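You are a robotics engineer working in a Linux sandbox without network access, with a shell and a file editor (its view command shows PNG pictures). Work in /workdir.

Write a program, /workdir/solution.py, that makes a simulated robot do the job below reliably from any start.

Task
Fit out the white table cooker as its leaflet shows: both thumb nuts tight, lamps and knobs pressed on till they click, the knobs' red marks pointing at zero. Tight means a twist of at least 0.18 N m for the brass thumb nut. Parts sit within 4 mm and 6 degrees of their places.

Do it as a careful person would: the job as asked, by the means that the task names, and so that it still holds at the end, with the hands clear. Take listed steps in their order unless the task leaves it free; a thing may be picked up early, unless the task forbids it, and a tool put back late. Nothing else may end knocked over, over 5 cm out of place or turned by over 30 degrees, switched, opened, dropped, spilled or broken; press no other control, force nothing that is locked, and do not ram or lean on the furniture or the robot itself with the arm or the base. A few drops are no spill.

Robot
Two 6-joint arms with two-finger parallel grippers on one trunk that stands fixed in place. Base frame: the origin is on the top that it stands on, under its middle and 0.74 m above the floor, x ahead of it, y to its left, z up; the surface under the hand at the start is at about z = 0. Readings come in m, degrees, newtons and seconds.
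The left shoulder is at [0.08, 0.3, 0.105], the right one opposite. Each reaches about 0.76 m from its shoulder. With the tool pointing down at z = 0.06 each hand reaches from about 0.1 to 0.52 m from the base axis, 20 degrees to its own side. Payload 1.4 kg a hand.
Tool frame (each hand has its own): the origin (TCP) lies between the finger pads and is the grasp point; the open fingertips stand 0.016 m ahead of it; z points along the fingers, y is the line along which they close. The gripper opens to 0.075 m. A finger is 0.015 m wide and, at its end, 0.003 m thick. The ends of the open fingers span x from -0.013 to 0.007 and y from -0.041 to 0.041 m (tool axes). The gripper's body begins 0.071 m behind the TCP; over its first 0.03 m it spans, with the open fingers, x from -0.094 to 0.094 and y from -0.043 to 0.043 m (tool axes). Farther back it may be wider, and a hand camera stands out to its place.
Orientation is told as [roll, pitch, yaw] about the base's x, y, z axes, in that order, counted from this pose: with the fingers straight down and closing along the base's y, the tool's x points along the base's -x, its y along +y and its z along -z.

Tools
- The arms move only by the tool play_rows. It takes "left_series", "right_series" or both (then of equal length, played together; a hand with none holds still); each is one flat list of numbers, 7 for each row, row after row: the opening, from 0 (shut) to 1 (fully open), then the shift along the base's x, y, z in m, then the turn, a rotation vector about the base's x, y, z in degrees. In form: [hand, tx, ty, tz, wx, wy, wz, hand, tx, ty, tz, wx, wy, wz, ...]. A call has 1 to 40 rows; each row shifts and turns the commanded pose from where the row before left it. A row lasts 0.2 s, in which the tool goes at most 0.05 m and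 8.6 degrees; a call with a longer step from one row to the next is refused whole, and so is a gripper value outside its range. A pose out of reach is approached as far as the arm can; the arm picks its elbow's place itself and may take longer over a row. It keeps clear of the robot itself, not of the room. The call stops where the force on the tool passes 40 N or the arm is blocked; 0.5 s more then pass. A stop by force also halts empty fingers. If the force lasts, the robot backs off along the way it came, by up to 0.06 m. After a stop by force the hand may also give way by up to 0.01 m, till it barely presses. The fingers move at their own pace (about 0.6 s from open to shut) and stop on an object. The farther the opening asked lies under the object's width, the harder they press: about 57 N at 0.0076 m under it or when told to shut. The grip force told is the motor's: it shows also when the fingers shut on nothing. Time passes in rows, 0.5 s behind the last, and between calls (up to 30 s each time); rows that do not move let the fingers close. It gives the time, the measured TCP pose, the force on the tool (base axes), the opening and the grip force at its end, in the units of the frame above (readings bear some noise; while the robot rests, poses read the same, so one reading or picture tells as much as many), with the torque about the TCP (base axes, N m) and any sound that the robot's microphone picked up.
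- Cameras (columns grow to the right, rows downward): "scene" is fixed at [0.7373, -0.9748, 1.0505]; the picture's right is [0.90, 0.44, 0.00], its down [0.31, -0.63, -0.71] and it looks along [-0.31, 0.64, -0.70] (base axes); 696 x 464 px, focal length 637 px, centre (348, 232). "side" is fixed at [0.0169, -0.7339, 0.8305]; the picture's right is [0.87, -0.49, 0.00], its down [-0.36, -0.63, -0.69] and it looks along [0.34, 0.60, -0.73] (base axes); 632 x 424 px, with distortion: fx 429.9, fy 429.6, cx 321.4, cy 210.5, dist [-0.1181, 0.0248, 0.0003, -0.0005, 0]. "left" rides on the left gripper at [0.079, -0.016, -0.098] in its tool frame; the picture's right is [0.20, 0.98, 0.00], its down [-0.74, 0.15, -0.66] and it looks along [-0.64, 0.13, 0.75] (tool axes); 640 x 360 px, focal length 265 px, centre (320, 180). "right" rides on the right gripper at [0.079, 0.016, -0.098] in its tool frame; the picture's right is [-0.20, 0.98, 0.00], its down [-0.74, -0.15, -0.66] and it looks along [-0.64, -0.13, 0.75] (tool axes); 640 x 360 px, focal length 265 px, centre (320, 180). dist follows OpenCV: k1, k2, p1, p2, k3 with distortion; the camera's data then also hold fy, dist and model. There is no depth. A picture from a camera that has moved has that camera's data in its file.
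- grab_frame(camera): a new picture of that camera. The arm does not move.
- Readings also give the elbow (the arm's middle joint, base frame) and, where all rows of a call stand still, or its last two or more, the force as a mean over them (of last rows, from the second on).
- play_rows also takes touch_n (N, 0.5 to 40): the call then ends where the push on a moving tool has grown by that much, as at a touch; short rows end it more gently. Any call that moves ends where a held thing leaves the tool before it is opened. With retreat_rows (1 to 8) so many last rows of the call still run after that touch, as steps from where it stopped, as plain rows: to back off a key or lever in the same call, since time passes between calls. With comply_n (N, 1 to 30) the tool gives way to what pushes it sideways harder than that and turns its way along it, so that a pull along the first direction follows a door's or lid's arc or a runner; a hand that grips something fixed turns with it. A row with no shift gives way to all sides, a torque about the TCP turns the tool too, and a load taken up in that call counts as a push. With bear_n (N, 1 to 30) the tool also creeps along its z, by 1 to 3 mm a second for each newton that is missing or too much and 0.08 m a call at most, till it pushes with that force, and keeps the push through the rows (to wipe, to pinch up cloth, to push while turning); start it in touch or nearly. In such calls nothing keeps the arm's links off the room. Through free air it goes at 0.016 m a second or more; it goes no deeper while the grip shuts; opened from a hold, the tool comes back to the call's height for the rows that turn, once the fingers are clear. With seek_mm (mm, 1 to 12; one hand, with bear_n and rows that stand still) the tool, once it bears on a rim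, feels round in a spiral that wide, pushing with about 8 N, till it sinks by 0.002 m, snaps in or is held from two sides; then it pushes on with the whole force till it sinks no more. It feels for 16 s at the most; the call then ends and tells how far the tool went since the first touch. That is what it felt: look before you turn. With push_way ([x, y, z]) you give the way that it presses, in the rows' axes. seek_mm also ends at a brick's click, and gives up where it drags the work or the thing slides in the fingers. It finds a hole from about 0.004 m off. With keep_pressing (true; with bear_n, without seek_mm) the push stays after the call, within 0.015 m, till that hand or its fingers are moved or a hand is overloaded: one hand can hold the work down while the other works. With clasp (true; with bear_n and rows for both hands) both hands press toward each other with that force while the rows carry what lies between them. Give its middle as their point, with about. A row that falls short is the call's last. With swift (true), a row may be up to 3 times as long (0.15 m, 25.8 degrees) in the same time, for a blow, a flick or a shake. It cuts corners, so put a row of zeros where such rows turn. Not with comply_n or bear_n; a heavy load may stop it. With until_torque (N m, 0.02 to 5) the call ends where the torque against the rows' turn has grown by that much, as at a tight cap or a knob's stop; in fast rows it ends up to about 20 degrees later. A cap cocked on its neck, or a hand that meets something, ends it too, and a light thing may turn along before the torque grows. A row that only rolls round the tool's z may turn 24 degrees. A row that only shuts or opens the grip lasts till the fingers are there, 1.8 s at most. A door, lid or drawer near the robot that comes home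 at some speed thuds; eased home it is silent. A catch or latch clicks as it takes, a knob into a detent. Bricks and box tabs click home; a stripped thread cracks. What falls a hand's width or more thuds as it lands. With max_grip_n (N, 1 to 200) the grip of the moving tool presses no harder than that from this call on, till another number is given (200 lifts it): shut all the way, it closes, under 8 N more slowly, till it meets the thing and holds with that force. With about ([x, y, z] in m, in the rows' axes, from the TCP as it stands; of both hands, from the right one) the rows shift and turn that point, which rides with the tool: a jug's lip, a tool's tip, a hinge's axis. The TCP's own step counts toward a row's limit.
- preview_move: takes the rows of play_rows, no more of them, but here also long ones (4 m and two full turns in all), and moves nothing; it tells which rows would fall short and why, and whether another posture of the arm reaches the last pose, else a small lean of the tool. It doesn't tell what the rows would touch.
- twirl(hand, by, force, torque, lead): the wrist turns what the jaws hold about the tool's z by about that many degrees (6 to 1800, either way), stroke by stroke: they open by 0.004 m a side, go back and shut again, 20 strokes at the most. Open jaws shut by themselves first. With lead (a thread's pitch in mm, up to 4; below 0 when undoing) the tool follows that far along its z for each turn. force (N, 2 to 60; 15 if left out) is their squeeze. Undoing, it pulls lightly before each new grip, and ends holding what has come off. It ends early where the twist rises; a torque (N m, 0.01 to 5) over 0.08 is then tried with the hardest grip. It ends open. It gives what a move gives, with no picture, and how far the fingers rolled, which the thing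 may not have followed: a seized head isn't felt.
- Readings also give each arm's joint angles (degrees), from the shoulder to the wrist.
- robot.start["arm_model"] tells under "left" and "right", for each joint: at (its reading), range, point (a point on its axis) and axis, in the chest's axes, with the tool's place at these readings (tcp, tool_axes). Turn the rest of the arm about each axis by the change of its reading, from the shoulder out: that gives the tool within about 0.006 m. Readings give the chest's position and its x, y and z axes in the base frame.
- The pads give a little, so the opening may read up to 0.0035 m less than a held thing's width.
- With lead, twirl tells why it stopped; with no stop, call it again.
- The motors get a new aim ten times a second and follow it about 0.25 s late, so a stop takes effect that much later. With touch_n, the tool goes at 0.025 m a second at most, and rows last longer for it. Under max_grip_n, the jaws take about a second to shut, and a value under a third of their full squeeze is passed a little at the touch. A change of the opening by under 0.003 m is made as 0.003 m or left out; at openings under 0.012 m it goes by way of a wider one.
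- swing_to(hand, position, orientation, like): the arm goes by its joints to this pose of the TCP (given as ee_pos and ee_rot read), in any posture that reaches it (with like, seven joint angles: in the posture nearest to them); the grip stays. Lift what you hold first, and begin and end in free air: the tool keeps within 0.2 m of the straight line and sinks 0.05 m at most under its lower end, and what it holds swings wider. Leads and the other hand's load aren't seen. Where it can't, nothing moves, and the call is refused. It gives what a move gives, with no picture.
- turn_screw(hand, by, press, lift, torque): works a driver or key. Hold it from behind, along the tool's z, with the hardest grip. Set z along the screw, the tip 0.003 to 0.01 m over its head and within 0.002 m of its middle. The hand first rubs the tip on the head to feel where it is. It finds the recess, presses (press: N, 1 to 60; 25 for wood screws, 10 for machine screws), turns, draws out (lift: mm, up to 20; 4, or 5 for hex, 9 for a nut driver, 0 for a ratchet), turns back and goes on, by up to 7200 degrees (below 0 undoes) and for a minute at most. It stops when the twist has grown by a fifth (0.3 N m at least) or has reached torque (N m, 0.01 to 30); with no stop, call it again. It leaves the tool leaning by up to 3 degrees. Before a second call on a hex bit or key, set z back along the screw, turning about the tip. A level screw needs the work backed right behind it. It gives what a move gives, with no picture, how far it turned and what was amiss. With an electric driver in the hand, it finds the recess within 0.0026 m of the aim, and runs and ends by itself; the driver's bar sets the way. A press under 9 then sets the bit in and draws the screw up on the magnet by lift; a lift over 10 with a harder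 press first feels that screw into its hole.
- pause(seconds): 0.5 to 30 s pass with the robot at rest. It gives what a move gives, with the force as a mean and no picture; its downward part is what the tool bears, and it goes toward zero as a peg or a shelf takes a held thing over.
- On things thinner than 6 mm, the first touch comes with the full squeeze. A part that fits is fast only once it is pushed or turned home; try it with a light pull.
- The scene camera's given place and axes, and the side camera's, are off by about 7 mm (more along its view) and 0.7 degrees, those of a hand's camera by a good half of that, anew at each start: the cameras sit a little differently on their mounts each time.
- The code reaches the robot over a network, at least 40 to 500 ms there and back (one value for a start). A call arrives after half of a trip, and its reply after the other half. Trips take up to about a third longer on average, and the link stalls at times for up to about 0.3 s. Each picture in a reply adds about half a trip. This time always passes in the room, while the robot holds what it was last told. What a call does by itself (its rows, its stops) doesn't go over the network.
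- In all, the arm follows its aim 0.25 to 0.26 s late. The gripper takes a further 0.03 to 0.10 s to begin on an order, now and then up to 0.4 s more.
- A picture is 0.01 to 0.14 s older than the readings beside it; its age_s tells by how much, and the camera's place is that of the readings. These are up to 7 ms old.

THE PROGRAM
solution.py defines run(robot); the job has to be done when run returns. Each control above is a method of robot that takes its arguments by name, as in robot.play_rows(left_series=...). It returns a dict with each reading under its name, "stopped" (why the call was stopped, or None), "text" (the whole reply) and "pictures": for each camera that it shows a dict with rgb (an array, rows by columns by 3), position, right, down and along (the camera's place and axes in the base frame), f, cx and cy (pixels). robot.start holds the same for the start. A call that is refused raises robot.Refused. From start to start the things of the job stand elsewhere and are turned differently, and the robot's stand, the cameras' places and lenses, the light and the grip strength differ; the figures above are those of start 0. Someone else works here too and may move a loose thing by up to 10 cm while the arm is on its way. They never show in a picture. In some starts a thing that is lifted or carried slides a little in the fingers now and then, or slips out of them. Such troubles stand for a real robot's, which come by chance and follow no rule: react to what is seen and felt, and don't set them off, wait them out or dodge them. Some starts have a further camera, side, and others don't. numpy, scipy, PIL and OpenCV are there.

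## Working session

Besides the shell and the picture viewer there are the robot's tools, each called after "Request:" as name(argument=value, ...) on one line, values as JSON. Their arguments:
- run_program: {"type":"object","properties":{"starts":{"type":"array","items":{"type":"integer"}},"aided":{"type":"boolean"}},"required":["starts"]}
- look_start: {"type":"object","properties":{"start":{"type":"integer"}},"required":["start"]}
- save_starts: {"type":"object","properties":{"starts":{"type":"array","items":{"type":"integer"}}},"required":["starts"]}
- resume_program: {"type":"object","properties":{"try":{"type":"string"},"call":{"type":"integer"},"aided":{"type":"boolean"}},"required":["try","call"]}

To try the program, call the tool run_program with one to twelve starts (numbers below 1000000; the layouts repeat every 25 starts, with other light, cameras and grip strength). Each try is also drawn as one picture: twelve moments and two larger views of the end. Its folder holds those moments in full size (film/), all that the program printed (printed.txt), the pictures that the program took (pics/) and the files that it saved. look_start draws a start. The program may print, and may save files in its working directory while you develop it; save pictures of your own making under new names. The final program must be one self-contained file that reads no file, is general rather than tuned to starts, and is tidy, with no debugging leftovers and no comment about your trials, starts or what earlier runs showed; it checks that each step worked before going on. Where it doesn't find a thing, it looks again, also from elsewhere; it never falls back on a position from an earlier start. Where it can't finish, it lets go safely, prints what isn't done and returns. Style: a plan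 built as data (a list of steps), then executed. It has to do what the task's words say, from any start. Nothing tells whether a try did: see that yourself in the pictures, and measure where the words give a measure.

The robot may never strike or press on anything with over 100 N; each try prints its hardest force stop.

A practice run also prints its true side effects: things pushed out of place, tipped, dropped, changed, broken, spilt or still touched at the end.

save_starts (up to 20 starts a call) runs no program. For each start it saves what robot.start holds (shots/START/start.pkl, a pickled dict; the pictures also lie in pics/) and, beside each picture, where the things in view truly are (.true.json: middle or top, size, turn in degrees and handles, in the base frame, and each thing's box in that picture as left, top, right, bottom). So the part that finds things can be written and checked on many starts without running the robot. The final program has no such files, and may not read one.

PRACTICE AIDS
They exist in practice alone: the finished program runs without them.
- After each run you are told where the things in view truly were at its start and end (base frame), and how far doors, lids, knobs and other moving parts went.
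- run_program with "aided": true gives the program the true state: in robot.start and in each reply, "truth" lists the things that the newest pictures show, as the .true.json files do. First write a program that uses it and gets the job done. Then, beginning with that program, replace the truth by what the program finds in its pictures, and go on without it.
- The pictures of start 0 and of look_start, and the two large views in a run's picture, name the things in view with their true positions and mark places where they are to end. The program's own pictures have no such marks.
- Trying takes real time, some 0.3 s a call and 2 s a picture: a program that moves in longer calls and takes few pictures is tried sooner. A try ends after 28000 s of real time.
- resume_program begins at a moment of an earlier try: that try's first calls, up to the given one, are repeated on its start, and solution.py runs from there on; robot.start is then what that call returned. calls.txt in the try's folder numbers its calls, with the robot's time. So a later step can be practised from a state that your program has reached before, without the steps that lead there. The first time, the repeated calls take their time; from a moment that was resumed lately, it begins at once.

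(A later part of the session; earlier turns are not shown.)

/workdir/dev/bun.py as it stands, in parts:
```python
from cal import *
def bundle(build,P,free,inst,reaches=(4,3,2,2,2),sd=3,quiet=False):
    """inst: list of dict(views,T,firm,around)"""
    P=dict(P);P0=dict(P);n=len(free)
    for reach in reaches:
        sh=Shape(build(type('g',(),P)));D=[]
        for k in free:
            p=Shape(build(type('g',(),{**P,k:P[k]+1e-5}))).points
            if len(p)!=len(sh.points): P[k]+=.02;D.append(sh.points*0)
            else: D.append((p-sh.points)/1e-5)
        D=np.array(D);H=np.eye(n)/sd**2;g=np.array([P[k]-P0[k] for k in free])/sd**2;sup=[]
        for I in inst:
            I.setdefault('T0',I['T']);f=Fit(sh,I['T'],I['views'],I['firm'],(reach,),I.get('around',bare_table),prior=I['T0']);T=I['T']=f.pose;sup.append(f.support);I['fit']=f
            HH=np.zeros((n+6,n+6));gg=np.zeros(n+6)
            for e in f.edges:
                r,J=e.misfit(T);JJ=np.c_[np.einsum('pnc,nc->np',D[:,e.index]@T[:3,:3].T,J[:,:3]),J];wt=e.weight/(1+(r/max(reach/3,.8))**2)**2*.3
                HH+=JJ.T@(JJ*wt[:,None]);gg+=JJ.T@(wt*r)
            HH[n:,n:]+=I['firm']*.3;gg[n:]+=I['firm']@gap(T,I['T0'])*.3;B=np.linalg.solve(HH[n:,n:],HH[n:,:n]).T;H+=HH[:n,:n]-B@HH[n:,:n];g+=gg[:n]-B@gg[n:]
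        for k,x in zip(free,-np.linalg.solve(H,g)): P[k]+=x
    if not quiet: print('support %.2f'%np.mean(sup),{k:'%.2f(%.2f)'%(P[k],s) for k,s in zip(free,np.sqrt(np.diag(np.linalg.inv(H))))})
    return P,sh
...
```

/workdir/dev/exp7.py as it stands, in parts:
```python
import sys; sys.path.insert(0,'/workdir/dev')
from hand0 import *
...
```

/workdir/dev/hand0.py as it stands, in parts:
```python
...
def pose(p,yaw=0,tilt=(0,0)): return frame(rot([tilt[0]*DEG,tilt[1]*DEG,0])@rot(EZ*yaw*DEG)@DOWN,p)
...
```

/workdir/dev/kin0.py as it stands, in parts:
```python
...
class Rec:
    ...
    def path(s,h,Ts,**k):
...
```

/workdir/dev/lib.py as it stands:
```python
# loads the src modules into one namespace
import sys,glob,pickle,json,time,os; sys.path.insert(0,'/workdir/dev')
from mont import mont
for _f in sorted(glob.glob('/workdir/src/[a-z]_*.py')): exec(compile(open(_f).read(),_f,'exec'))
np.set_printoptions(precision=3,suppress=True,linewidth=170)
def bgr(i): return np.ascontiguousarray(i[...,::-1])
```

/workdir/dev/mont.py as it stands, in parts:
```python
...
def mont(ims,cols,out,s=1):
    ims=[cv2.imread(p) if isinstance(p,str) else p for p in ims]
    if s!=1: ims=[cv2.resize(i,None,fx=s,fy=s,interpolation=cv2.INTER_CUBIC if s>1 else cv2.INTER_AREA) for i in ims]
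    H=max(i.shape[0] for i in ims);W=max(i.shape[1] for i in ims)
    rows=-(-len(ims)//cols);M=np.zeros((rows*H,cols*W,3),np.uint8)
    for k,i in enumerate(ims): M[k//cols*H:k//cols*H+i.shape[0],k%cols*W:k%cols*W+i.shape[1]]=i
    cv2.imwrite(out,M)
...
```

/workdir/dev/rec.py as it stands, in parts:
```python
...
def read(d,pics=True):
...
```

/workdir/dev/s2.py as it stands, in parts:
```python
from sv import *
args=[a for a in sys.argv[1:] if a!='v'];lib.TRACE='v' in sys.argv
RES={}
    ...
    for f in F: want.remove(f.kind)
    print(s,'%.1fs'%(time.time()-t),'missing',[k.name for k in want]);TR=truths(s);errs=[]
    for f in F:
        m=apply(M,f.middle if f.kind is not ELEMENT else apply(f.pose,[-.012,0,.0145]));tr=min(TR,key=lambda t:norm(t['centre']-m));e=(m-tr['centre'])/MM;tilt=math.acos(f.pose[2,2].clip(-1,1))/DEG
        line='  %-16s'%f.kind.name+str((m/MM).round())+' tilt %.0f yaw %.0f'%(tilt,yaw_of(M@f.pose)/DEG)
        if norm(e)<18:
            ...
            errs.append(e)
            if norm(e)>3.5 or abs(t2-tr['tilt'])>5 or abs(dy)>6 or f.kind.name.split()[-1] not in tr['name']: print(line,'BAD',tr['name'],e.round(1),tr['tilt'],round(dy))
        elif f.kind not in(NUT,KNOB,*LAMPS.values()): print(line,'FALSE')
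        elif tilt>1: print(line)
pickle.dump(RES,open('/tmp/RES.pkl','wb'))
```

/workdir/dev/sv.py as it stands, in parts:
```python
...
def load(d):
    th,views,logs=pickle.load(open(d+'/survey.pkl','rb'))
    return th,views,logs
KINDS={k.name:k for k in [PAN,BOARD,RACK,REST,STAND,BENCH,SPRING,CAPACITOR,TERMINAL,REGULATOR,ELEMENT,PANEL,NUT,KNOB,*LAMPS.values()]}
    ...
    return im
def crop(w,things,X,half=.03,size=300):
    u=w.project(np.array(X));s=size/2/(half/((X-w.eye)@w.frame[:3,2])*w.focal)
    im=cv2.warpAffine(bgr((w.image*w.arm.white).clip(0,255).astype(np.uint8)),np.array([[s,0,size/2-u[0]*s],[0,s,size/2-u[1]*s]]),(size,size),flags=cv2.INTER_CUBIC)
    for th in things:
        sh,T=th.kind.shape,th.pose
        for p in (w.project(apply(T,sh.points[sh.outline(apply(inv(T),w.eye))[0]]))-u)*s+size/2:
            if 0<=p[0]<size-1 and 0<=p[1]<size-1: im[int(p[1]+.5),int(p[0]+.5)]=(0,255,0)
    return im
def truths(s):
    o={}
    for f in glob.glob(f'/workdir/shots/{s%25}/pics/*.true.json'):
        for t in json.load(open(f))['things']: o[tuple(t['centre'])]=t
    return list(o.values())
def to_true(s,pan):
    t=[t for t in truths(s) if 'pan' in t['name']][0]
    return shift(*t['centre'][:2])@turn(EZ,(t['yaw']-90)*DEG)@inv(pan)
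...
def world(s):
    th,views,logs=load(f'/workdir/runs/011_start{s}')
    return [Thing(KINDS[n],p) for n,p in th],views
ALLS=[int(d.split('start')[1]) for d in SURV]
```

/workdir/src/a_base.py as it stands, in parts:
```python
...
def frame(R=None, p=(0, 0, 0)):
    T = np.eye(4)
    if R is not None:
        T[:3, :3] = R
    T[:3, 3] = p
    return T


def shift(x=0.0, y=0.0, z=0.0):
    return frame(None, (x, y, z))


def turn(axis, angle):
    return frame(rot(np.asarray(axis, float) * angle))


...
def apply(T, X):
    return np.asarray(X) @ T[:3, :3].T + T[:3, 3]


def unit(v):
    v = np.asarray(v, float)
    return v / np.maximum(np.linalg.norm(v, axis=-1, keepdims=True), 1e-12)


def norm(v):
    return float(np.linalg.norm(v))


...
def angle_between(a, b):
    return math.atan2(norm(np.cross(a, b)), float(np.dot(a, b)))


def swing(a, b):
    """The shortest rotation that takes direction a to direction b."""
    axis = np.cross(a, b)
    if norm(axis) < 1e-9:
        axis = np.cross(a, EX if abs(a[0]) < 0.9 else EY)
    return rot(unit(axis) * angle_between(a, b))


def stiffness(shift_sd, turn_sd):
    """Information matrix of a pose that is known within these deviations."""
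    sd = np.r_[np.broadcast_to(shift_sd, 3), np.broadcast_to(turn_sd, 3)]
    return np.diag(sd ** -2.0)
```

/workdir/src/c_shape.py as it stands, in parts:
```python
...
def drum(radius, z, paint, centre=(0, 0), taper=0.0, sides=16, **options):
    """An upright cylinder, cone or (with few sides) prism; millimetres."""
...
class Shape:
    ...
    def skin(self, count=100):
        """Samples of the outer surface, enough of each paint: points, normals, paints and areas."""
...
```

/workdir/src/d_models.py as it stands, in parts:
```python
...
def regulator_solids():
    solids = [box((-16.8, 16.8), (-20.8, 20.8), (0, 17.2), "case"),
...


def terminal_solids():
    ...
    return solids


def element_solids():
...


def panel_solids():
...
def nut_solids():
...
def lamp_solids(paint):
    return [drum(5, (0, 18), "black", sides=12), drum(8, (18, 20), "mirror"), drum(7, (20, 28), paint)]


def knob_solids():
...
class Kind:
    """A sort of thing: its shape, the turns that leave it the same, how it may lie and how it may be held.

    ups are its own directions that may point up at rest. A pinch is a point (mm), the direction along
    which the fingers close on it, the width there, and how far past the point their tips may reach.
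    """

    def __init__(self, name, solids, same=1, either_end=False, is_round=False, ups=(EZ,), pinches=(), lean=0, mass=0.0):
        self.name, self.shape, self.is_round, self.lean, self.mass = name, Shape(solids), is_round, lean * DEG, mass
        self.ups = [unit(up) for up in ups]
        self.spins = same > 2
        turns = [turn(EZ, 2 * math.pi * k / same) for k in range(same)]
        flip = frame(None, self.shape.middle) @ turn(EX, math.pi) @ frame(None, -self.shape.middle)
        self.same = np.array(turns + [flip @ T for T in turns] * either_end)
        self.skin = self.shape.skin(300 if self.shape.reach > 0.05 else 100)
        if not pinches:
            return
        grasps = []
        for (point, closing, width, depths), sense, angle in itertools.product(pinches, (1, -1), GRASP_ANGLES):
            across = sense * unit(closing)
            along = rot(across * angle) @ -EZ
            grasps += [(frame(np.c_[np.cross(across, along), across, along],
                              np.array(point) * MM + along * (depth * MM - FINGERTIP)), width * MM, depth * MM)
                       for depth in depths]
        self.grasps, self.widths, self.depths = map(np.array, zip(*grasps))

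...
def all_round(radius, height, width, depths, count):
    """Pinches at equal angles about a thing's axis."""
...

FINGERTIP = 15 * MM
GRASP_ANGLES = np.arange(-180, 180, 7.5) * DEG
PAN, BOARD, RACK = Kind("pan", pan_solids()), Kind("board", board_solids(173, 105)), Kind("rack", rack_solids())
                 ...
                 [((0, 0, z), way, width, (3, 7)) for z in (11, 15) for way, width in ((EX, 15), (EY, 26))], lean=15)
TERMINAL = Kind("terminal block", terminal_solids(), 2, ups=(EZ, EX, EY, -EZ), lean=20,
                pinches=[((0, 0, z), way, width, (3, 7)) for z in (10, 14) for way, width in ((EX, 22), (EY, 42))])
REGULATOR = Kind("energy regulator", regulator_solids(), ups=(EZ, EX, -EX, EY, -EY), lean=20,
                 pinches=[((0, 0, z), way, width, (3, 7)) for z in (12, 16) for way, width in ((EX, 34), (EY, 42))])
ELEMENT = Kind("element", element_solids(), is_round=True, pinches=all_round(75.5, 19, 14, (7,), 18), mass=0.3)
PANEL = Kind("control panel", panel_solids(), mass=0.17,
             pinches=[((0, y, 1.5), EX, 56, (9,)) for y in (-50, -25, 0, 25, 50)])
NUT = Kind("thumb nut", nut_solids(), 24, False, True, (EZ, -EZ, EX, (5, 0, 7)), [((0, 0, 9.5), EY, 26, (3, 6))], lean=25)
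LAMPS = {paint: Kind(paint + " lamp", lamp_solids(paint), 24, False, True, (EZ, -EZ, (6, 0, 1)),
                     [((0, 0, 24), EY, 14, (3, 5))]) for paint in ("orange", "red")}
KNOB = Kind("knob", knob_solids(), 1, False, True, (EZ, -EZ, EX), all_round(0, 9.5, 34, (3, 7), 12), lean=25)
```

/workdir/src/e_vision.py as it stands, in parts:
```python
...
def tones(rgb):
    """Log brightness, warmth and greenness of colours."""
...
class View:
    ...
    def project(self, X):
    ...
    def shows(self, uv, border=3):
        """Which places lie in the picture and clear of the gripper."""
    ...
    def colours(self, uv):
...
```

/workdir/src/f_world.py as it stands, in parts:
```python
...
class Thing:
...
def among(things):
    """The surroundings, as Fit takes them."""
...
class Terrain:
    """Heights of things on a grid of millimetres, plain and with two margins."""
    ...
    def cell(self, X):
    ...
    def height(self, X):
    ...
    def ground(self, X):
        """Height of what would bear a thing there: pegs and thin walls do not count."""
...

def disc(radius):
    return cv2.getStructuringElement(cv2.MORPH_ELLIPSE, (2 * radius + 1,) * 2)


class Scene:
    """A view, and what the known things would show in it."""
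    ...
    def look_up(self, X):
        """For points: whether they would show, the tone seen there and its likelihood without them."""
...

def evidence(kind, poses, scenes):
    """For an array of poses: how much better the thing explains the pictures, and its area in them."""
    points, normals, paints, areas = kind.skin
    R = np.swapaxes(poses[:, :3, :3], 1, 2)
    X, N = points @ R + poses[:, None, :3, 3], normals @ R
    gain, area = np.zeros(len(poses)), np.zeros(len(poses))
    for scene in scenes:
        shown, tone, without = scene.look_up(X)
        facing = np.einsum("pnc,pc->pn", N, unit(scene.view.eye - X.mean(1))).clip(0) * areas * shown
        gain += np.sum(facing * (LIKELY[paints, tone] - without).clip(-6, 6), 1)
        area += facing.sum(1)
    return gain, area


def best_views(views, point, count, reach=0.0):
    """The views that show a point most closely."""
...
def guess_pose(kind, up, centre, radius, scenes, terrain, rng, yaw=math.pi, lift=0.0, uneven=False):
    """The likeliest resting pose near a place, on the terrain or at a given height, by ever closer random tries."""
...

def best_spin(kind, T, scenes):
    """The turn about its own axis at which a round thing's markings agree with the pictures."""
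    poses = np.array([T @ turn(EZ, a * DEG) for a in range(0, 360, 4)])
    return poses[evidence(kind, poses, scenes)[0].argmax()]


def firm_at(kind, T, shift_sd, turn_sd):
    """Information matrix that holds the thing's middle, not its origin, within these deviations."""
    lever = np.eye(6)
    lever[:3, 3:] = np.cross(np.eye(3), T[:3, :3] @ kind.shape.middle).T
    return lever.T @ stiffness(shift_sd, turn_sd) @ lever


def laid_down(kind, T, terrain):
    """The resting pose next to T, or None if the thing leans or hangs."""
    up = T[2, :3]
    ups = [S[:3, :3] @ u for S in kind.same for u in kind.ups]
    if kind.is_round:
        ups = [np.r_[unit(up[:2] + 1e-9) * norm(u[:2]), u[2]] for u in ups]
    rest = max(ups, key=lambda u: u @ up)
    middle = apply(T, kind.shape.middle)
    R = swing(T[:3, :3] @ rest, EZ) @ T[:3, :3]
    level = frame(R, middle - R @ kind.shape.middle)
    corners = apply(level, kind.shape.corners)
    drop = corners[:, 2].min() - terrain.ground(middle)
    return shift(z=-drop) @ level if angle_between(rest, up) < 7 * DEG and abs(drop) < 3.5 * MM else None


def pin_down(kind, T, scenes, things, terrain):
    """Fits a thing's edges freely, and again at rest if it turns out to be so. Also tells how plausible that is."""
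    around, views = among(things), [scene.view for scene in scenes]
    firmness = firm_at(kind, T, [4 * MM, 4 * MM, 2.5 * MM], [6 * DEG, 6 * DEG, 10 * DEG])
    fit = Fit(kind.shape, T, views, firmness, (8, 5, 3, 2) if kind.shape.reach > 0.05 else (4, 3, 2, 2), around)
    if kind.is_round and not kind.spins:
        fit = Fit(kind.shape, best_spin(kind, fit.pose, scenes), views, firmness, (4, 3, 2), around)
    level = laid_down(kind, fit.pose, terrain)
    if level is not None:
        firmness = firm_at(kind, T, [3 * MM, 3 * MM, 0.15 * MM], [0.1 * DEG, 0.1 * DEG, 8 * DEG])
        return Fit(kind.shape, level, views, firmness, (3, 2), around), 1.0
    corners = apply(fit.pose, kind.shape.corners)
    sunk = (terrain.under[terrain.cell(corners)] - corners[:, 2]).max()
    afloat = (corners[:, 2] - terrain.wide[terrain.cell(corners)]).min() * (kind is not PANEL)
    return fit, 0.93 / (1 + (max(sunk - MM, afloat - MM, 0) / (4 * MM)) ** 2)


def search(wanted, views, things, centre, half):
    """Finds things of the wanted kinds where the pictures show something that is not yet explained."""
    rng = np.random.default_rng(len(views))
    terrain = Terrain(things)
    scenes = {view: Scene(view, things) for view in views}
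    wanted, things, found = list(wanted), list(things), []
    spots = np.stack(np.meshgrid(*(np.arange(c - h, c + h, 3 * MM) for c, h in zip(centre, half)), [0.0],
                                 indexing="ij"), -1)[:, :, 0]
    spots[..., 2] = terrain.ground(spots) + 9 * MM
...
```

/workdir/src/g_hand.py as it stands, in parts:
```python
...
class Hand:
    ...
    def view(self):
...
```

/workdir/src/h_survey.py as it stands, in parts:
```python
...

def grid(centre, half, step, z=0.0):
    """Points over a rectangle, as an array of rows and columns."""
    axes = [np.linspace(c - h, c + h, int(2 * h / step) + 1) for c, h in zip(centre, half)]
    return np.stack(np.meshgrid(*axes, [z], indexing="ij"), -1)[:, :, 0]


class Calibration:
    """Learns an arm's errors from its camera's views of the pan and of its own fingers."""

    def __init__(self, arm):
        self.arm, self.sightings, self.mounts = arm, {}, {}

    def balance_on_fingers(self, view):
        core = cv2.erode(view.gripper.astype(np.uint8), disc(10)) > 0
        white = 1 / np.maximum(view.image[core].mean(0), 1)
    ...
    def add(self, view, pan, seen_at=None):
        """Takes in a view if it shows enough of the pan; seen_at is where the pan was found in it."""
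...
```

View /workdir/v/a.png

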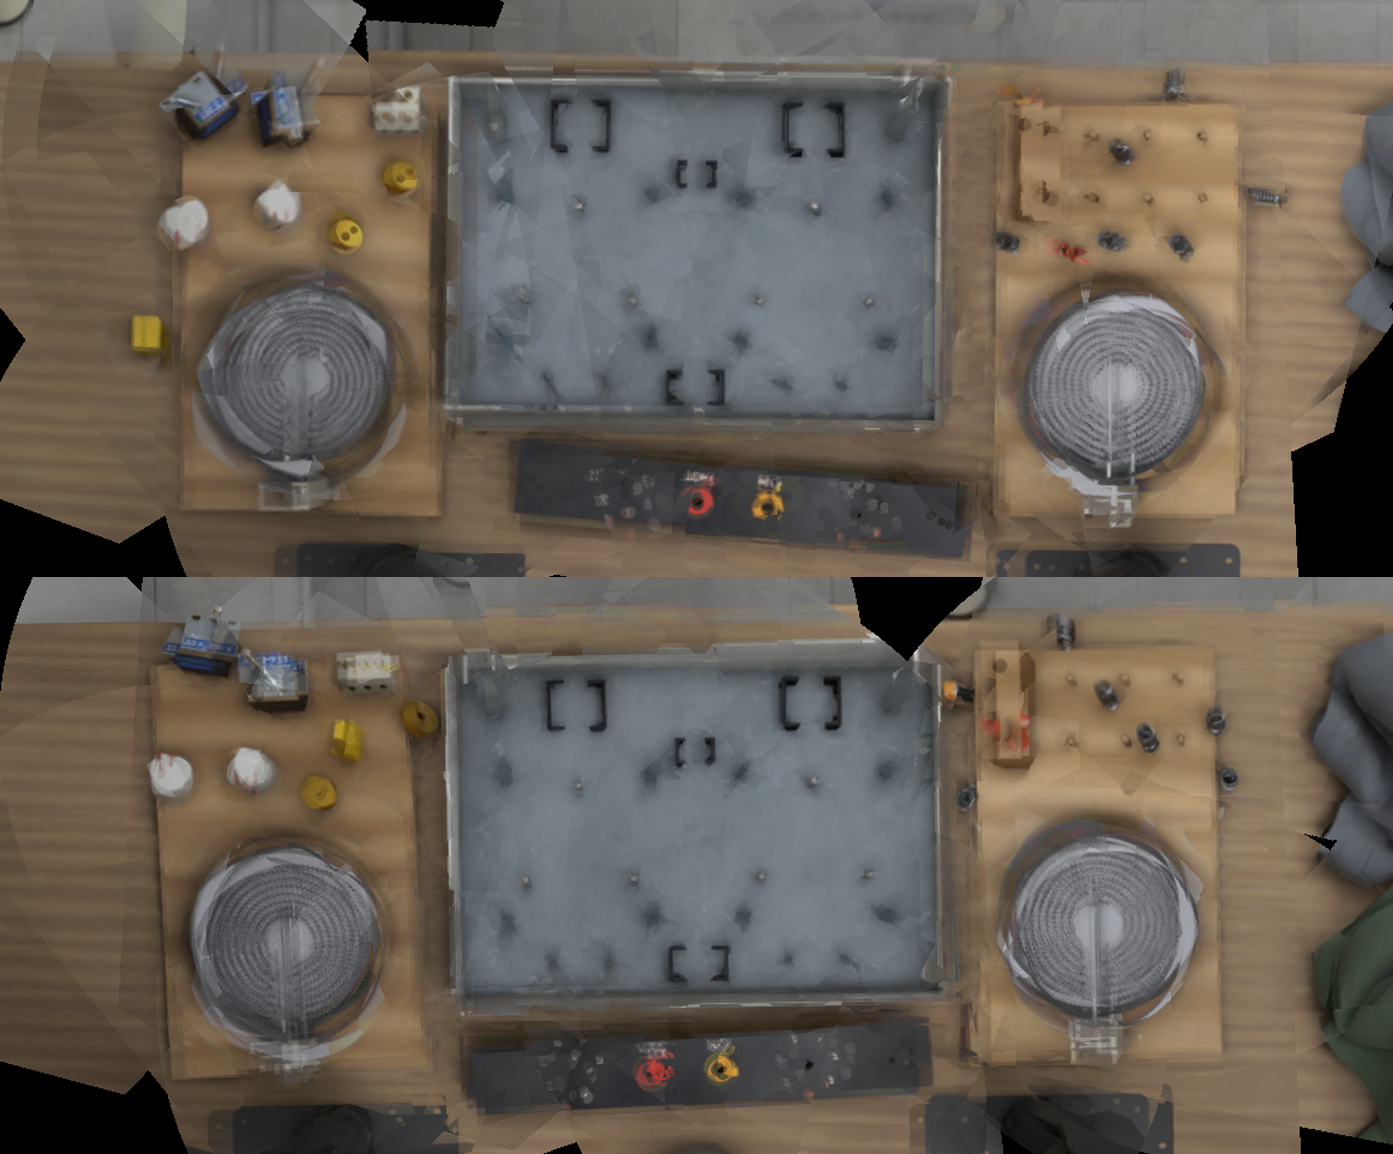

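```bash
cd /workdir; export OMP_NUM_THREADS=1; cat > /tmp/a.py <<'E'
import sys;sys.path.insert(0,'/workdir/dev')
from sv import *
ims=[];LP={}
for s in ALLS:
    th,views=world(s);pan=th[0].pose
    for paint in('orange','red'):
        best=None
        for z in (.008,.016,.024,.032,.038):
            spots=grid(pan[:2,3]+[.05,-.36],(.16,.16),.002,z);tot=0;cnt=0
            for v in views[8:15]:
                uv=v.project(spots);t=((tones(v.colours(uv))-TONE_LOW)/TONE_STEP).astype(int).clip(0,TONE_COUNT-1);t=np.ravel_multi_index(np.moveaxis(t,-1,0),TONE_COUNT)
                sh=v.shows(uv);tot=tot+sh*(LIKELY[PAINT[paint],t]-LIKELY[PAINT['room'],t]).clip(-3,3);cnt=cnt+sh
            m=ndimage.uniform_filter(tot/(cnt+1),4);k=np.unravel_index(m.argmax(),m.shape)
            if best is None or m.max()>best[0]: best=m.max(),spots[k]
        LP[s,paint]=best[1]
        V=best_views(views,best[1],5);V.sort(key=lambda v:unit(v.eye-best[1])[2]*.3+norm(v.eye-best[1]))
        im=crop(V[0],[],best[1]-[0,0,.005],.028,180);cv2.putText(im,f'{s} {best[1][2]*1000:.0f}',(2,12),0,.45,(255,255,255));ims.append(im)
pickle.dump(LP,open('/tmp/LP.pkl','wb'))
for s,X in((67,[.393,.443,.009]),(69,[.377,.444,.013]),(62,[.39,.443,.012]),(73,[.458,.253,.017])):
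    th,views=world(s);X=apply(inv(to_true(s,th[0].pose)),X)
    ims+=[crop(v,[],X,.035,180) for v in best_views(views,X,2)]
mont(ims,8,'v/a.png',1)
E
python3 /tmp/a.py
```

```text
(no output)
```

View /workdir/v/a.png

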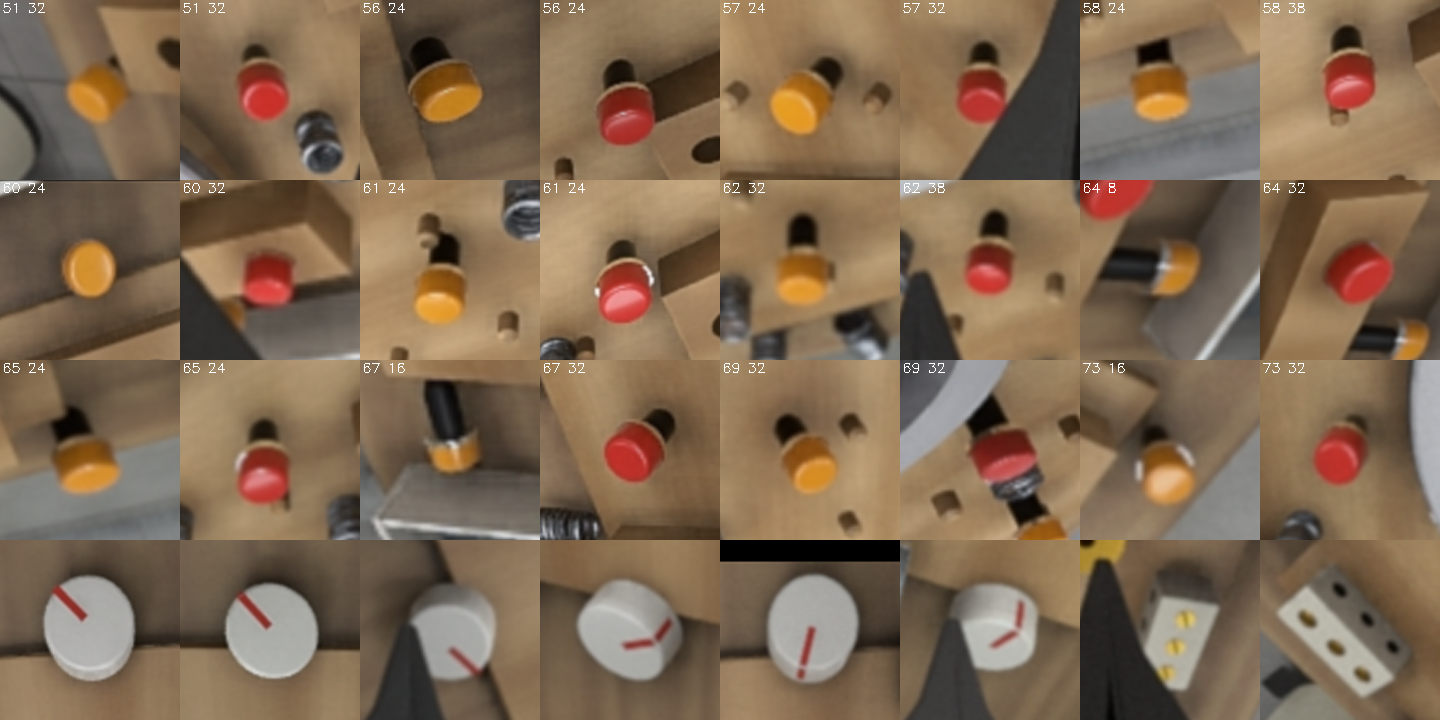

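```bash
cd /workdir; export OMP_NUM_THREADS=1; cat > dev/bun2.py <<'E'
from sv import *
src=open('/workdir/dev/bun.py').read();exec(src[src.index('def bundle'):src.index('def crop')])
E
cat > /tmp/a.py <<'E'
import sys;sys.path.insert(0,'/workdir/dev')
from bun2 import *
LP=pickle.load(open('/tmp/LP.pkl','rb'));ims=[]
for paint in('orange','red'):
    inst=[]
    for s in ALLS:
        if (s,paint) in((64,'orange'),(67,'orange'),(60,'red'),(64,'red'),(69,'red')): continue
        th,views=world(s);X=LP[s,paint];ter=Terrain(th);V=best_views(views,X,6);sc=[Scene(v,th) for v in V]
        g,T=guess_pose(LAMPS[paint],EZ,X,.008,sc,ter,np.random.default_rng(0));T=shift(*T[:2,3],ter.ground(T[:3,3]))
        inst.append(dict(views=V,T=T,firm=stiffness([.004,.004,.0003],[.001,.001,.001]),around=among(th)))
    b=lambda g:[drum(g.sr,(0,g.sh),'black',sides=12),drum(g.br,(g.sh,g.bh),'mirror'),drum(g.lr,(g.bh,g.lh),paint)]
    P,sh=bundle(b,dict(sr=5,sh=18,br=8,bh=20,lr=7.5,lh=28),['sr','sh','br','bh','lr','lh'],inst,(4,3,3,2,2))
    print([round(I['fit'].support,2) for I in inst])
    K=type('k',(),dict(shape=sh))
    for I in inst[:6]: ims.append(crop(min(I['views'],key=lambda v:unit(v.eye-I['T'][:3,3])[2]*.3+norm(v.eye-I['T'][:3,3])),[Thing(K,I['T'])],apply(I['T'],[0,0,.016]),.02,240))
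mont(ims,6,'v/a.png',1)
E
python3 /tmp/a.py
```

```text
support 0.73 {'sr': '4.10(0.14)', 'sh': '15.85(0.43)', 'br': '7.25(0.13)', 'bh': '18.58(0.24)', 'lr': '7.22(0.07)', 'lh': '26.87(0.24)'}
[np.float64(0.55), np.float64(0.74), np.float64(0.7), np.float64(0.89), np.float64(0.75), np.float64(0.68), np.float64(0.75), np.float64(0.79), np.float64(0.78), np.float64(0.71)]
support 0.70 {'sr': '3.77(0.16)', 'sh': '15.86(0.46)', 'br': '7.33(0.12)', 'bh': '18.84(0.25)', 'lr': '7.28(0.07)', 'lh': '27.14(0.26)'}
[np.float64(0.78), np.float64(0.81), np.float64(0.7), np.float64(0.83), np.float64(0.14), np.float64(0.79), np.float64(0.81), np.float64(0.72), np.float64(0.74)]
```

View /workdir/v/a.png

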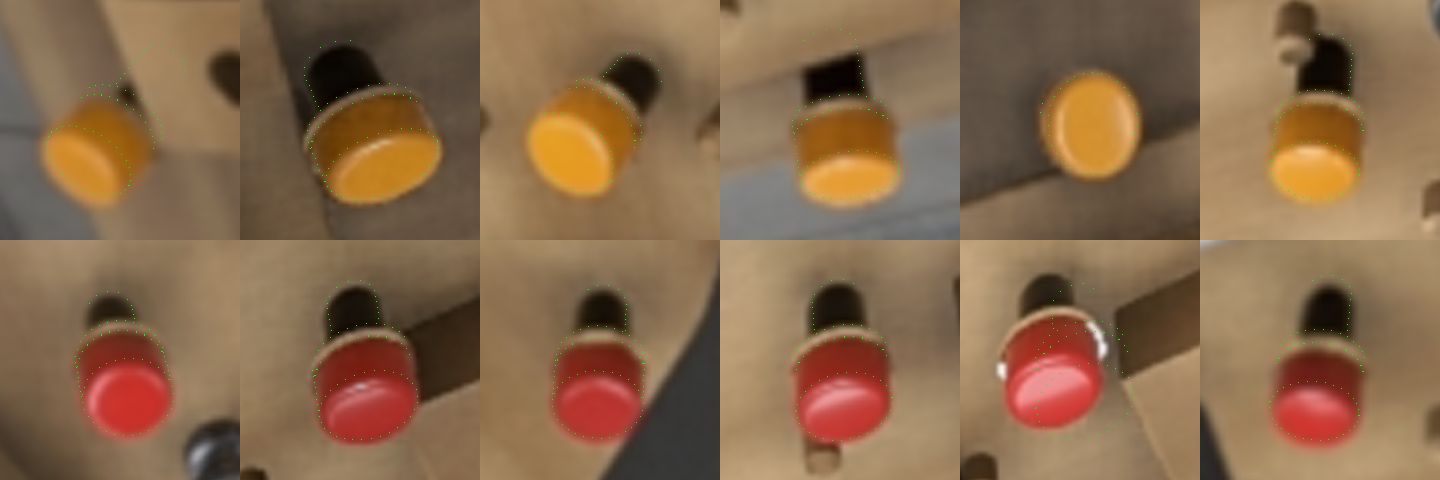

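```bash
cd /workdir; export OMP_NUM_THREADS=1; python3 - <<'E'
s=open('src/d_models.py').read()
s=s.replace('''[drum(5, (0, 18), "black", sides=12), drum(8, (18, 20), "mirror"), drum(7, (20, 28), paint)]''','''[drum(4.2, (0, 17), "black", sides=12), drum(7.6, (17, 19), "mirror"), drum(7.3, (19, 27.3), paint)]''')
s=s.replace('''    ups are its own directions that may point up at rest. A pinch is a point (mm), the direction along
    which the fingers close on it, the width there, and how far past the point their tips may reach.
    """

    def __init__(self, name, solids, same=1, either_end=False, is_round=False, ups=(EZ,), pinches=(), lean=0, mass=0.0):
''','''    ups are its own directions that may point up at rest. A pinch is a point (mm), the direction along
    which the fingers close on it, the width there, and how far past the point their tips may reach.
    alike are the moves that keep its outline; the paints in marks tell those poses apart.
    """

    def __init__(self, name, solids, same=1, either_end=False, is_round=False, ups=(EZ,), pinches=(), lean=0, mass=0.0,
                 alike=(), marks=()):
''')
s=s.replace('''        if not pinches:
            return
''','''        self.alike = np.array(alike)
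        if marks:
            dense = self.shape.skin(600)
            marked = np.isin(dense[2], [PAINT[name] for name in marks])
            self.marks, self.plain = [column[marked] for column in dense], np.bincount(dense[2], dense[3]).argmax()
        if not pinches:
            return
''')
s=s.replace('''FINGERTIP = 15 * MM
''','''def turns_about(axis, count, height=0.0):
    """Turns at equal angles about an axis through a point of a thing's own z axis."""
    return [shift(z=height * MM) @ turn(axis, 2 * math.pi * k / count) @ shift(z=-height * MM) for k in range(count)]


FINGERTIP = 15 * MM
''')
a=s.index('TERMINAL = Kind(')
s=s[:a]+'''TERMINAL = Kind("terminal block", terminal_solids(), 2, ups=(EZ, EX, EY, -EZ), lean=20,
                pinches=[((0, 0, z), way, width, (3, 7)) for z in (10, 14) for way, width in ((EX, 22), (EY, 42))],
                alike=turns_about(EY, 4, 9.3), marks=("brass", "black"))
REGULATOR = Kind("energy regulator", regulator_solids(), ups=(EZ, EX, -EX, EY, -EY), lean=20,
                 pinches=[((0, 0, z), way, width, (3, 7)) for z in (12, 16) for way, width in ((EX, 34), (EY, 42))],
                 alike=turns_about(EZ, 2), marks=("blue",))
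ELEMENT = Kind("element", element_solids(), is_round=True, pinches=all_round(75.5, 19, 14, (7,), 18), mass=0.3,
               alike=turns_about(EZ, 120), marks=("ceramic",))
PANEL = Kind("control panel", panel_solids(), mass=0.17,
             pinches=[((0, y, 1.5), EX, 56, (9,)) for y in (-50, -25, 0, 25, 50)], marks=("orange", "red"),
             alike=[shift(y=y * MM) @ T for y in range(-150, 151, 3) for T in turns_about(EZ, 2)])
NUT = Kind("thumb nut", nut_solids(), 24, False, True, (EZ, -EZ, EX, (5, 0, 7)), [((0, 0, 9.5), EY, 26, (3, 6))], lean=25)
LAMPS = {paint: Kind(paint + " lamp", lamp_solids(paint), 24, False, True, (EZ, -EZ, (5, 0, 1)),
                     [((0, 0, 23), EY, 15, (3, 5)), ((0, 0, 8), EY, 9, (3, 5))]) for paint in ("orange", "red")}
KNOB = Kind("knob", knob_solids(), 1, False, True, (EZ, -EZ, EX), all_round(0, 9.5, 34, (3, 7), 12), lean=25,
            alike=[A @ B for A in turns_about(EX, 2, 8.4) for B in turns_about(EZ, 90)], marks=("red", "bore"))
'''
open('src/d_models.py','w').write(s)

s=open('src/f_world.py').read()
s=s.replace('''def evidence(kind, poses, scenes):
    """For an array of poses: how much better the thing explains the pictures, and its area in them."""
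    points, normals, paints, areas = kind.skin
''','''def evidence(kind, poses, scenes, marks=False):
    """For an array of poses: how much better the thing, or its marks, explain the pictures; and its area in them."""
    points, normals, paints, areas = kind.marks if marks else kind.skin
''').replace('''        shown, tone, without = scene.look_up(X)
        facing =''','''        shown, tone, without = scene.look_up(X)
        if marks:
            without = np.maximum(without, LIKELY[kind.plain, tone])
        facing =''')
a=s.index('def best_spin');b=s.index('def firm_at')
s=s[:a]+s[b:]
a=s.index('def laid_down')
s=s[:a]+'''def laid_down(kind, T, terrain):
    """The resting pose next to T, how far T is turned and lifted from it, and whether the ground there is even."""
    up = T[2, :3]
    ups = [S[:3, :3] @ u for S in kind.same for u in kind.ups]
    if kind.is_round:
        ups = [np.r_[unit(up[:2] + 1e-9) * norm(u[:2]), u[2]] for u in ups]
    rest = max(ups, key=lambda u: u @ up)
    middle = apply(T, kind.shape.middle)
    R = swing(T[:3, :3] @ rest, EZ) @ T[:3, :3]
    level = frame(R, middle - R @ kind.shape.middle)
    corners = apply(level, kind.shape.corners)
    drop = corners[:, 2].min() - terrain.ground(middle)
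    return shift(z=-drop) @ level, angle_between(rest, up), drop, np.ptp(terrain.near[terrain.cell(corners)].clip(0)) < MM


def pin_down(kind, T, scenes, things, terrain):
    """Fits a thing's edges freely, and again at rest if it turns out to be so. Also tells how plausible that is."""
    around, views = among(things), [scene.view for scene in scenes]
    firmness = firm_at(kind, T, [4 * MM, 4 * MM, 2.5 * MM], [6 * DEG, 6 * DEG, 10 * DEG])
    fit = Fit(kind.shape, T, views, firmness, (8, 5, 3) if kind.shape.reach > 0.05 else (4, 3, 2), around)
    if len(kind.alike):
        poses = fit.pose @ kind.alike
        T = poses[evidence(kind, poses, scenes, marks=True)[0].argmax()]
        firmness = firm_at(kind, T, [4 * MM, 4 * MM, 2.5 * MM], [6 * DEG, 6 * DEG, 10 * DEG])
        fit = Fit(kind.shape, T, views, firmness, (5, 3, 2) if kind.shape.reach > 0.05 else (3, 2, 2), around)
    level, tilt, drop, even = laid_down(kind, fit.pose, terrain)
    if kind is not PANEL and (even or tilt < 14 * DEG) and abs(drop) < 4 * MM:
        firmness = firm_at(kind, level, [3 * MM, 3 * MM, 0.15 * MM], [0.1 * DEG, 0.1 * DEG, 8 * DEG])
        at_rest = Fit(kind.shape, level, views, firmness, (3, 2), around)
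        if at_rest.support > fit.support - (0.2 if even else 0.1):
            return at_rest, 1.0
    corners = apply(fit.pose, kind.shape.corners)
    sunk = (terrain.under[terrain.cell(corners)] - corners[:, 2]).max()
    afloat = (corners[:, 2] - terrain.wide[terrain.cell(corners)]).min() * (kind is not PANEL)
    return fit, 0.93 / (1 + (max(sunk - MM, afloat - MM, 0) / (4 * MM)) ** 2)


def borne_out(kind, fit, scenes):
    """How much a fitted thing explains of the pictures; 0 if they do not bear it out."""
    gain, area = (value[0] for value in evidence(kind, fit.pose[None], scenes))
    if TRACE > 1: print("   try", kind.name, (apply(fit.pose, kind.shape.middle) / MM).round(), fit.pose[2, :3].round(2), "gain %.0f mean %.2f support %.2f count %.0f" % (gain * 1e6, gain / (area + 1e-9), fit.support, fit.count))
    return gain * (0.6 + fit.support) if fit.support > 0.35 and gain > 1.2 * area and fit.count > 20 else 0.0


def identify(kinds, spot, scenes, things, terrain, rng):
    """The thing of one of these kinds that the pictures show at a spot, or None."""
    guesses = []
    for kind in kinds:
        near = [scenes[view] for view in best_views(scenes, spot, 4, kind.shape.reach)]
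        for up in kind.ups:
            radius = kind.shape.reach * (0.8 if kind is PANEL else 0.7)
            guesses.append((*guess_pose(kind, up, spot, radius, near, terrain, rng, lift=24 * MM * (kind is PANEL)), kind))
    guesses.sort(key=lambda guess: -guess[0])
    best, best_merit = None, 0.0
    for gain, T, kind in guesses[:4]:
        if gain <= 0 or gain < 0.6 * guesses[0][0]:
            break
        count = 8 if kind.shape.reach > 0.05 else 5
        close = [scenes[view] for view in best_views(scenes, apply(T, kind.shape.middle), count, kind.shape.reach)]
        fit, plausible = pin_down(kind, T, close, things, terrain)
        merit = plausible * borne_out(kind, fit, [scenes[view] for view in best_views(scenes, spot, 4, kind.shape.reach)])
        if merit > best_merit:
            best, best_merit = Thing(kind, fit.pose), merit
    return best


def strangeness(paints, spots, scenes):
    """For each paint and spot: how much better that paint there explains the pictures than the known things do."""
    total, count = np.zeros((len(paints),) + spots.shape[:-1]), np.zeros(spots.shape[:-1])
    for scene in scenes:
        shown, tone, without = scene.look_up(spots)
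        distance = np.sum((spots[shown] - scene.view.eye) ** 2, -1)
        total[:, shown] += 0.05 / distance * (LIKELY[paints[:, None], tone[shown]] - without[shown]).clip(-4, 4)
        count[shown] += 0.05 / distance
    return total / (count + 0.7)


def search(wanted, views, things, centre, half):
    """Finds things of the wanted kinds where the pictures show something that is not yet explained."""
    rng = np.random.default_rng(len(views))
    terrain = Terrain(things)
    scenes = {view: Scene(view, things) for view in views}
    wanted, things, found = list(wanted), list(things), []
    floor = grid(centre, half, 3 * MM)
    on_bench = ndimage.maximum_filter(terrain.height(floor), 3) > -0.1
    floor[..., 2] = terrain.ground(floor)
    spots = np.stack([floor + [0, 0, 7 * MM], floor + [0, 0, 21 * MM]])
    for big in (True, False):
        tried, misses, by_paint = ~on_bench, 0, None
        while misses < (4 if big else 12):
            kinds = [kind for kind in dict.fromkeys(wanted) if (kind.shape.reach > 0.05) == big]
            if not kinds:
                break
            if by_paint is None:
                paints = np.unique(np.concatenate([kind.skin[2] for kind in kinds]))
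                by_paint = strangeness(paints, spots, scenes.values())
            size = 15 if big else 3
            strength = ndimage.uniform_filter(by_paint.max(0), (1, size, size)) * ~tried
            peak = np.unravel_index(strength.argmax(), strength.shape)
            if strength[peak] < 0.5:
                break
            window = ndimage.uniform_filter(by_paint[:, peak[0]], (1, 3, 3))[(slice(None), *peak[1:])]
            likely = [kind for kind in kinds if window[np.isin(paints, kind.skin[2])].max() > 0.4 * strength[peak]]
            thing = identify(likely, spots[peak], scenes, things, terrain, rng)
            distance = np.linalg.norm(floor - floor[peak[1:]], axis=-1)
            tried |= distance < (40 if big else 9) * MM
            if thing:
                wanted.remove(thing.kind)
                things.append(thing)
                found.append(thing)
                by_paint = None
                for scene in scenes.values():
                    scene.add(thing)
            else:
                misses += 1
                blobs = ndimage.label(strength[peak[0]] > 0.4 * strength[peak])[0]
                blob = blobs == blobs[peak[1:]]
                tried |= blob & (not big and blob.sum() > 250)
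    return found
'''
s=s.replace('''def disc(radius):''','''def grid(centre, half, step, z=0.0):
    """Points over a rectangle, as an array of rows and columns."""
    axes = [np.linspace(c - h, c + h, int(2 * h / step) + 1) for c, h in zip(centre, half)]
    return np.stack(np.meshgrid(*axes, [z], indexing="ij"), -1)[:, :, 0]


def disc(radius):''')
open('src/f_world.py','w').write(s)
s=open('src/h_survey.py').read()
a=s.index('def grid(');b=s.index('class Calibration')
open('src/h_survey.py','w').write(s[:a]+s[b:])
s=open('dev/s2.py').read()
s=s.replace("lib.TRACE='v' in sys.argv","lib.TRACE=2*('v' in sys.argv)")
s=s.replace("TR=truths(s);errs=[]","""TR=truths(s);errs=[]
    mid=lambda f:f.middle if f.kind is not ELEMENT else apply(f.pose,[-.012,0,.0145])
    pairs=[(m,np.array(min(TR,key=lambda t:norm(t['centre']-m))['centre'])) for m in (apply(M,mid(f)) for f in F)];pairs=[p for p in pairs if norm(p[0]-p[1])<.007]
    c=apply(M,pan[:3,3]);a=np.median([np.cross(p-c,q-p)[2]/norm(p-c)**2 for p,q in pairs]);M=shift(*c)@turn(EZ,a)@shift(*-c)@M""").replace("norm(e)>3.5","norm(e)>2.5")
s=s.replace("pickle.dump(RES,open('/tmp/RES.pkl','wb'))","    pickle.dump(RES[s],open(f'/tmp/RES{s}.pkl','wb'))")
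open('dev/s2.py','w').write(s)
E
(python3 dev/s2.py 51 56 57 58 60 61 > /tmp/o1 2>&1 &  python3 dev/s2.py 62 64 65 67 69 73 > /tmp/o2 2>&1; wait); cat /tmp/o1 /tmp/o2
```

```text
51 16.3s missing ['orange lamp', 'capacitor']
  terminal block  [456. 304.  17.] tilt 180 yaw -127 BAD porcelain terminal block [ 0.1  0.1 -0.8] 0 53
  support spring  [ 401. -418.    7.] tilt 90 yaw 90 BAD support spring [ 2.8 -0.9  0.2] 90 0
56 19.5s missing []
57 20.6s missing ['orange lamp']
  support spring  [ 417. -229.   10.] tilt 0 yaw 97 BAD support spring [-7.3 -0.9  2.9] 90 0
58 17.6s missing ['orange lamp']
  terminal block  [ 97. 266. 158.] tilt 169 yaw 138 FALSE
60 21.6s missing ['red lamp']
  element         [244. 342.  22.] tilt 0 yaw -106 FALSE
  terminal block  [146. 328.  24.] tilt 163 yaw -50 FALSE
61 17.8s missing ['orange lamp', 'red lamp']
  element         [240. 342.  22.] tilt 0 yaw -80 BAD cooker element [10.5 11.5 -1. ] 0 -80
  terminal block  [145. 333.  23.] tilt 170 yaw 142 FALSE
62 17.2s missing ['orange lamp']
  terminal block  [456. 254.  17.] tilt 180 yaw 54 BAD porcelain terminal block [-0.  -0.3 -0.9] 0 54
  knob            [390. 443.  12.] tilt 18 yaw 71
  capacitor       [291. 448.   7.] tilt 90 yaw 176 BAD suppressor capacitor [-0.6 -2.8 -0.7] 90 0
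64 19.3s missing ['energy regulator', 'red lamp']
  orange lamp     [ 441. -230.    7.] tilt 79 yaw -102
65 15.5s missing []
  terminal block  [482. 261.  17.] tilt 109 yaw 131 BAD porcelain terminal block [ 1.3  0.1 -0.5] 21 0
67 21.7s missing ['energy regulator', 'orange lamp']
  element         [243. 319.  22.] tilt 0 yaw 97 BAD cooker element [ 13.8 -11.2  -1. ] 0 97
69 16.1s missing []
  terminal block  [420. 291.  17.] tilt 180 yaw 104 BAD porcelain terminal block [ 0.5  0.4 -0.7] 0 -25
  knob            [373. 445.  14.] tilt 19 yaw 20
  capacitor       [258. 445.  15.] tilt 15 yaw -27 BAD suppressor capacitor [ 0.6  1.  -1.5] 24 0
  support spring  [ 407. -541.   10.] tilt 0 yaw -153 FALSE
73 18.5s missing ['orange lamp']
  energy regulator[451. 403.  31.] tilt 0 yaw -0 BAD energy regulator [ 2.4  1.  -0.8] 0 0
  support spring  [ 357. -394.   19.] tilt 5 yaw 17 BAD support spring [ 0.6 -0.   1.4] 0 0
  terminal block  [458. 253.  18.] tilt 90 yaw 180 BAD porcelain terminal block [ 1.7 -0.6  0.5] 0 0
```

```bash
cd /workdir; export OMP_NUM_THREADS=1; cat > /tmp/a.py <<'E'
import sys;sys.path.insert(0,'/workdir/dev')
from sv import *
ims=[];LP=pickle.load(open('/tmp/LP.pkl','rb'))
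for s,name in((60,'element'),(67,'element'),(51,'terminal block'),(73,'terminal block')):
    th,views=world(s);F=[Thing(KINDS[n],p) for n,p in pickle.load(open(f'/tmp/RES{s}.pkl','rb'))]
    f=max([f for f in F if f.kind.name==name],key=lambda f:f.middle[1]);k=f.kind
    V=best_views(views,f.middle,8,k.shape.reach);sc=[Scene(v,th) for v in V]
    for c in sc[:5]:
        g,a=evidence(k,f.pose@k.alike,[c],True);print(s,name,(g[::max(1,len(g)//20)]*1e6).round(),round(a.max()*1e6))
    X=f.middle if name!='element' else f.pose[:3,3]-[.085,0,-.02]
    ims+=[crop(v,[f],X,.04 ,180) for v in V[:4]]
for s in (51,57,58,61,62,73,67):
    th,views=world(s);ims+=[crop(v,[],LP[s,'orange'],.03,180) for v in best_views(views,LP[s,'orange'],2)]
mont(ims,8,'v/a.png',1)
E
python3 /tmp/a.py; python3 dev/s2.py 62 v | grep -i "orange" | head
```

```text
60 element [    0.  -271. -2501. -1944. -2572. -1410.   590. -1163. -2639. -2811. -1116. -1022. -2348. -2654. -2628. -2800. -2808. -2167.  -461.     0.] 746
60 element [ -634. -1179. -1458. -1690. -1008.   840.  1557.   954.  -627.  -951. -1469.     0.     0.     0.     0.     0.  -244. -1243. -2013. -1515.] 670
60 element [    0.     0.     0. -2199. -2961. -3248. -1686. -2968. -3030. -2833. -1610.  -149.   121.   471.  -243. -1243. -2132.  -700.  -171.     0.] 728
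60 element [    0.     0. -1574. -2204. -2401. -2514. -1117. -2181. -2785. -2444. -2514. -1391. -1198. -2075. -2957. -2651. -3129. -2932. -1956.  -507.] 766
60 element [-1413. -1859. -2177. -2809. -1065. -3095. -1517. -3214. -2896. -1985. -2175. -1770. -1071.  -504.    90.   304. -1384. -1580. -1324.  -879.] 754
67 element [    3. -2798. -3085. -2329. -3121. -1630. -3110. -3035. -2632. -2247. -2278. -2435. -1107.  -432.     0.     0.     0.     0.     0.     0.] 745
67 element [    0.     0.     0.     0.     0.     0. -1425. -1806. -1373. -1126. -1269. -1247.  -843.   355.   -80.  -618.  -735. -1805. -2611.  -682.] 692
67 element [-1322. -2242. -2481. -2698. -1892. -1072.     0.     0.     0.     0.     0. -1003. -2762. -3641. -1803. -1163. -2218. -3000. -2720. -1332.] 731
67 element [-1677. -1871. -2759. -3398. -2990. -3449. -3156. -2736. -2325. -1930. -3020. -3404. -3347. -2951. -2461. -2621. -2358. -2919. -2876. -3162.] 781
67 element [  -98.   494.   397.  -690. -1479. -2020. -2634. -1143.  -943.  -806. -1688. -2202. -1440. -2642. -2927. -2833. -2656. -3389. -3136. -2161.] 754
51 terminal block [ -48. -128.  -39. -189.] 115
51 terminal block [ -36. -134. -389. -255.] 101
51 terminal block [-113. -173. -371. -510.] 104
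51 terminal block [-173. -132. -249. -585.] 135
51 terminal block [-180. -200. -421. -673.] 127
73 terminal block [ -54.   70. -119.  -34.] 65
73 terminal block [ -78. -217. -528. -157.] 137
73 terminal block [-152. -236. -615. -145.] 118
73 terminal block [-144.  -79. -216.  -34.] 66
   try orange lamp [ 480. -407.    7.] [ 0.04 -0.03 -1.  ] gain 2591 mean 2.84 support 0.63 count 93
   try orange lamp [ 417. -354.   21.] [-0. -0.  1.] gain 805 mean 0.64 support 0.72 count 284
   try orange lamp [158. 367.  14.] [0.98 0.   0.2 ] gain 116 mean 0.59 support 0.03 count 41
   try orange lamp [153. 360.  14.] [0.98 0.   0.2 ] gain 146 mean 0.71 support 0.09 count 26
   try orange lamp [ 91. 383.  10.] [-0.17  0.21 -0.96] gain 700 mean 1.27 support 0.11 count 57
   try orange lamp [ 95. 353.   6.] [ 0.21 -0.05 -0.98] gain 510 mean 0.98 support 0.10 count 83
   try orange lamp [ 76. 352.   6.] [ 0.99  0.11 -0.04] gain 398 mean 1.94 support 0.01 count 32
   try orange lamp [176.  13.   3.] [ 0.98 -0.11 -0.15] gain 459 mean 1.48 support 0.02 count 50
   try orange lamp [174.  29.  10.] [ 0.26  0.08 -0.96] gain 162 mean 0.44 support 0.05 count 48
   try orange lamp [ 94. 379.  17.] [ 0. -0. -1.] gain -216 mean -0.35 support 0.09 count 86
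```

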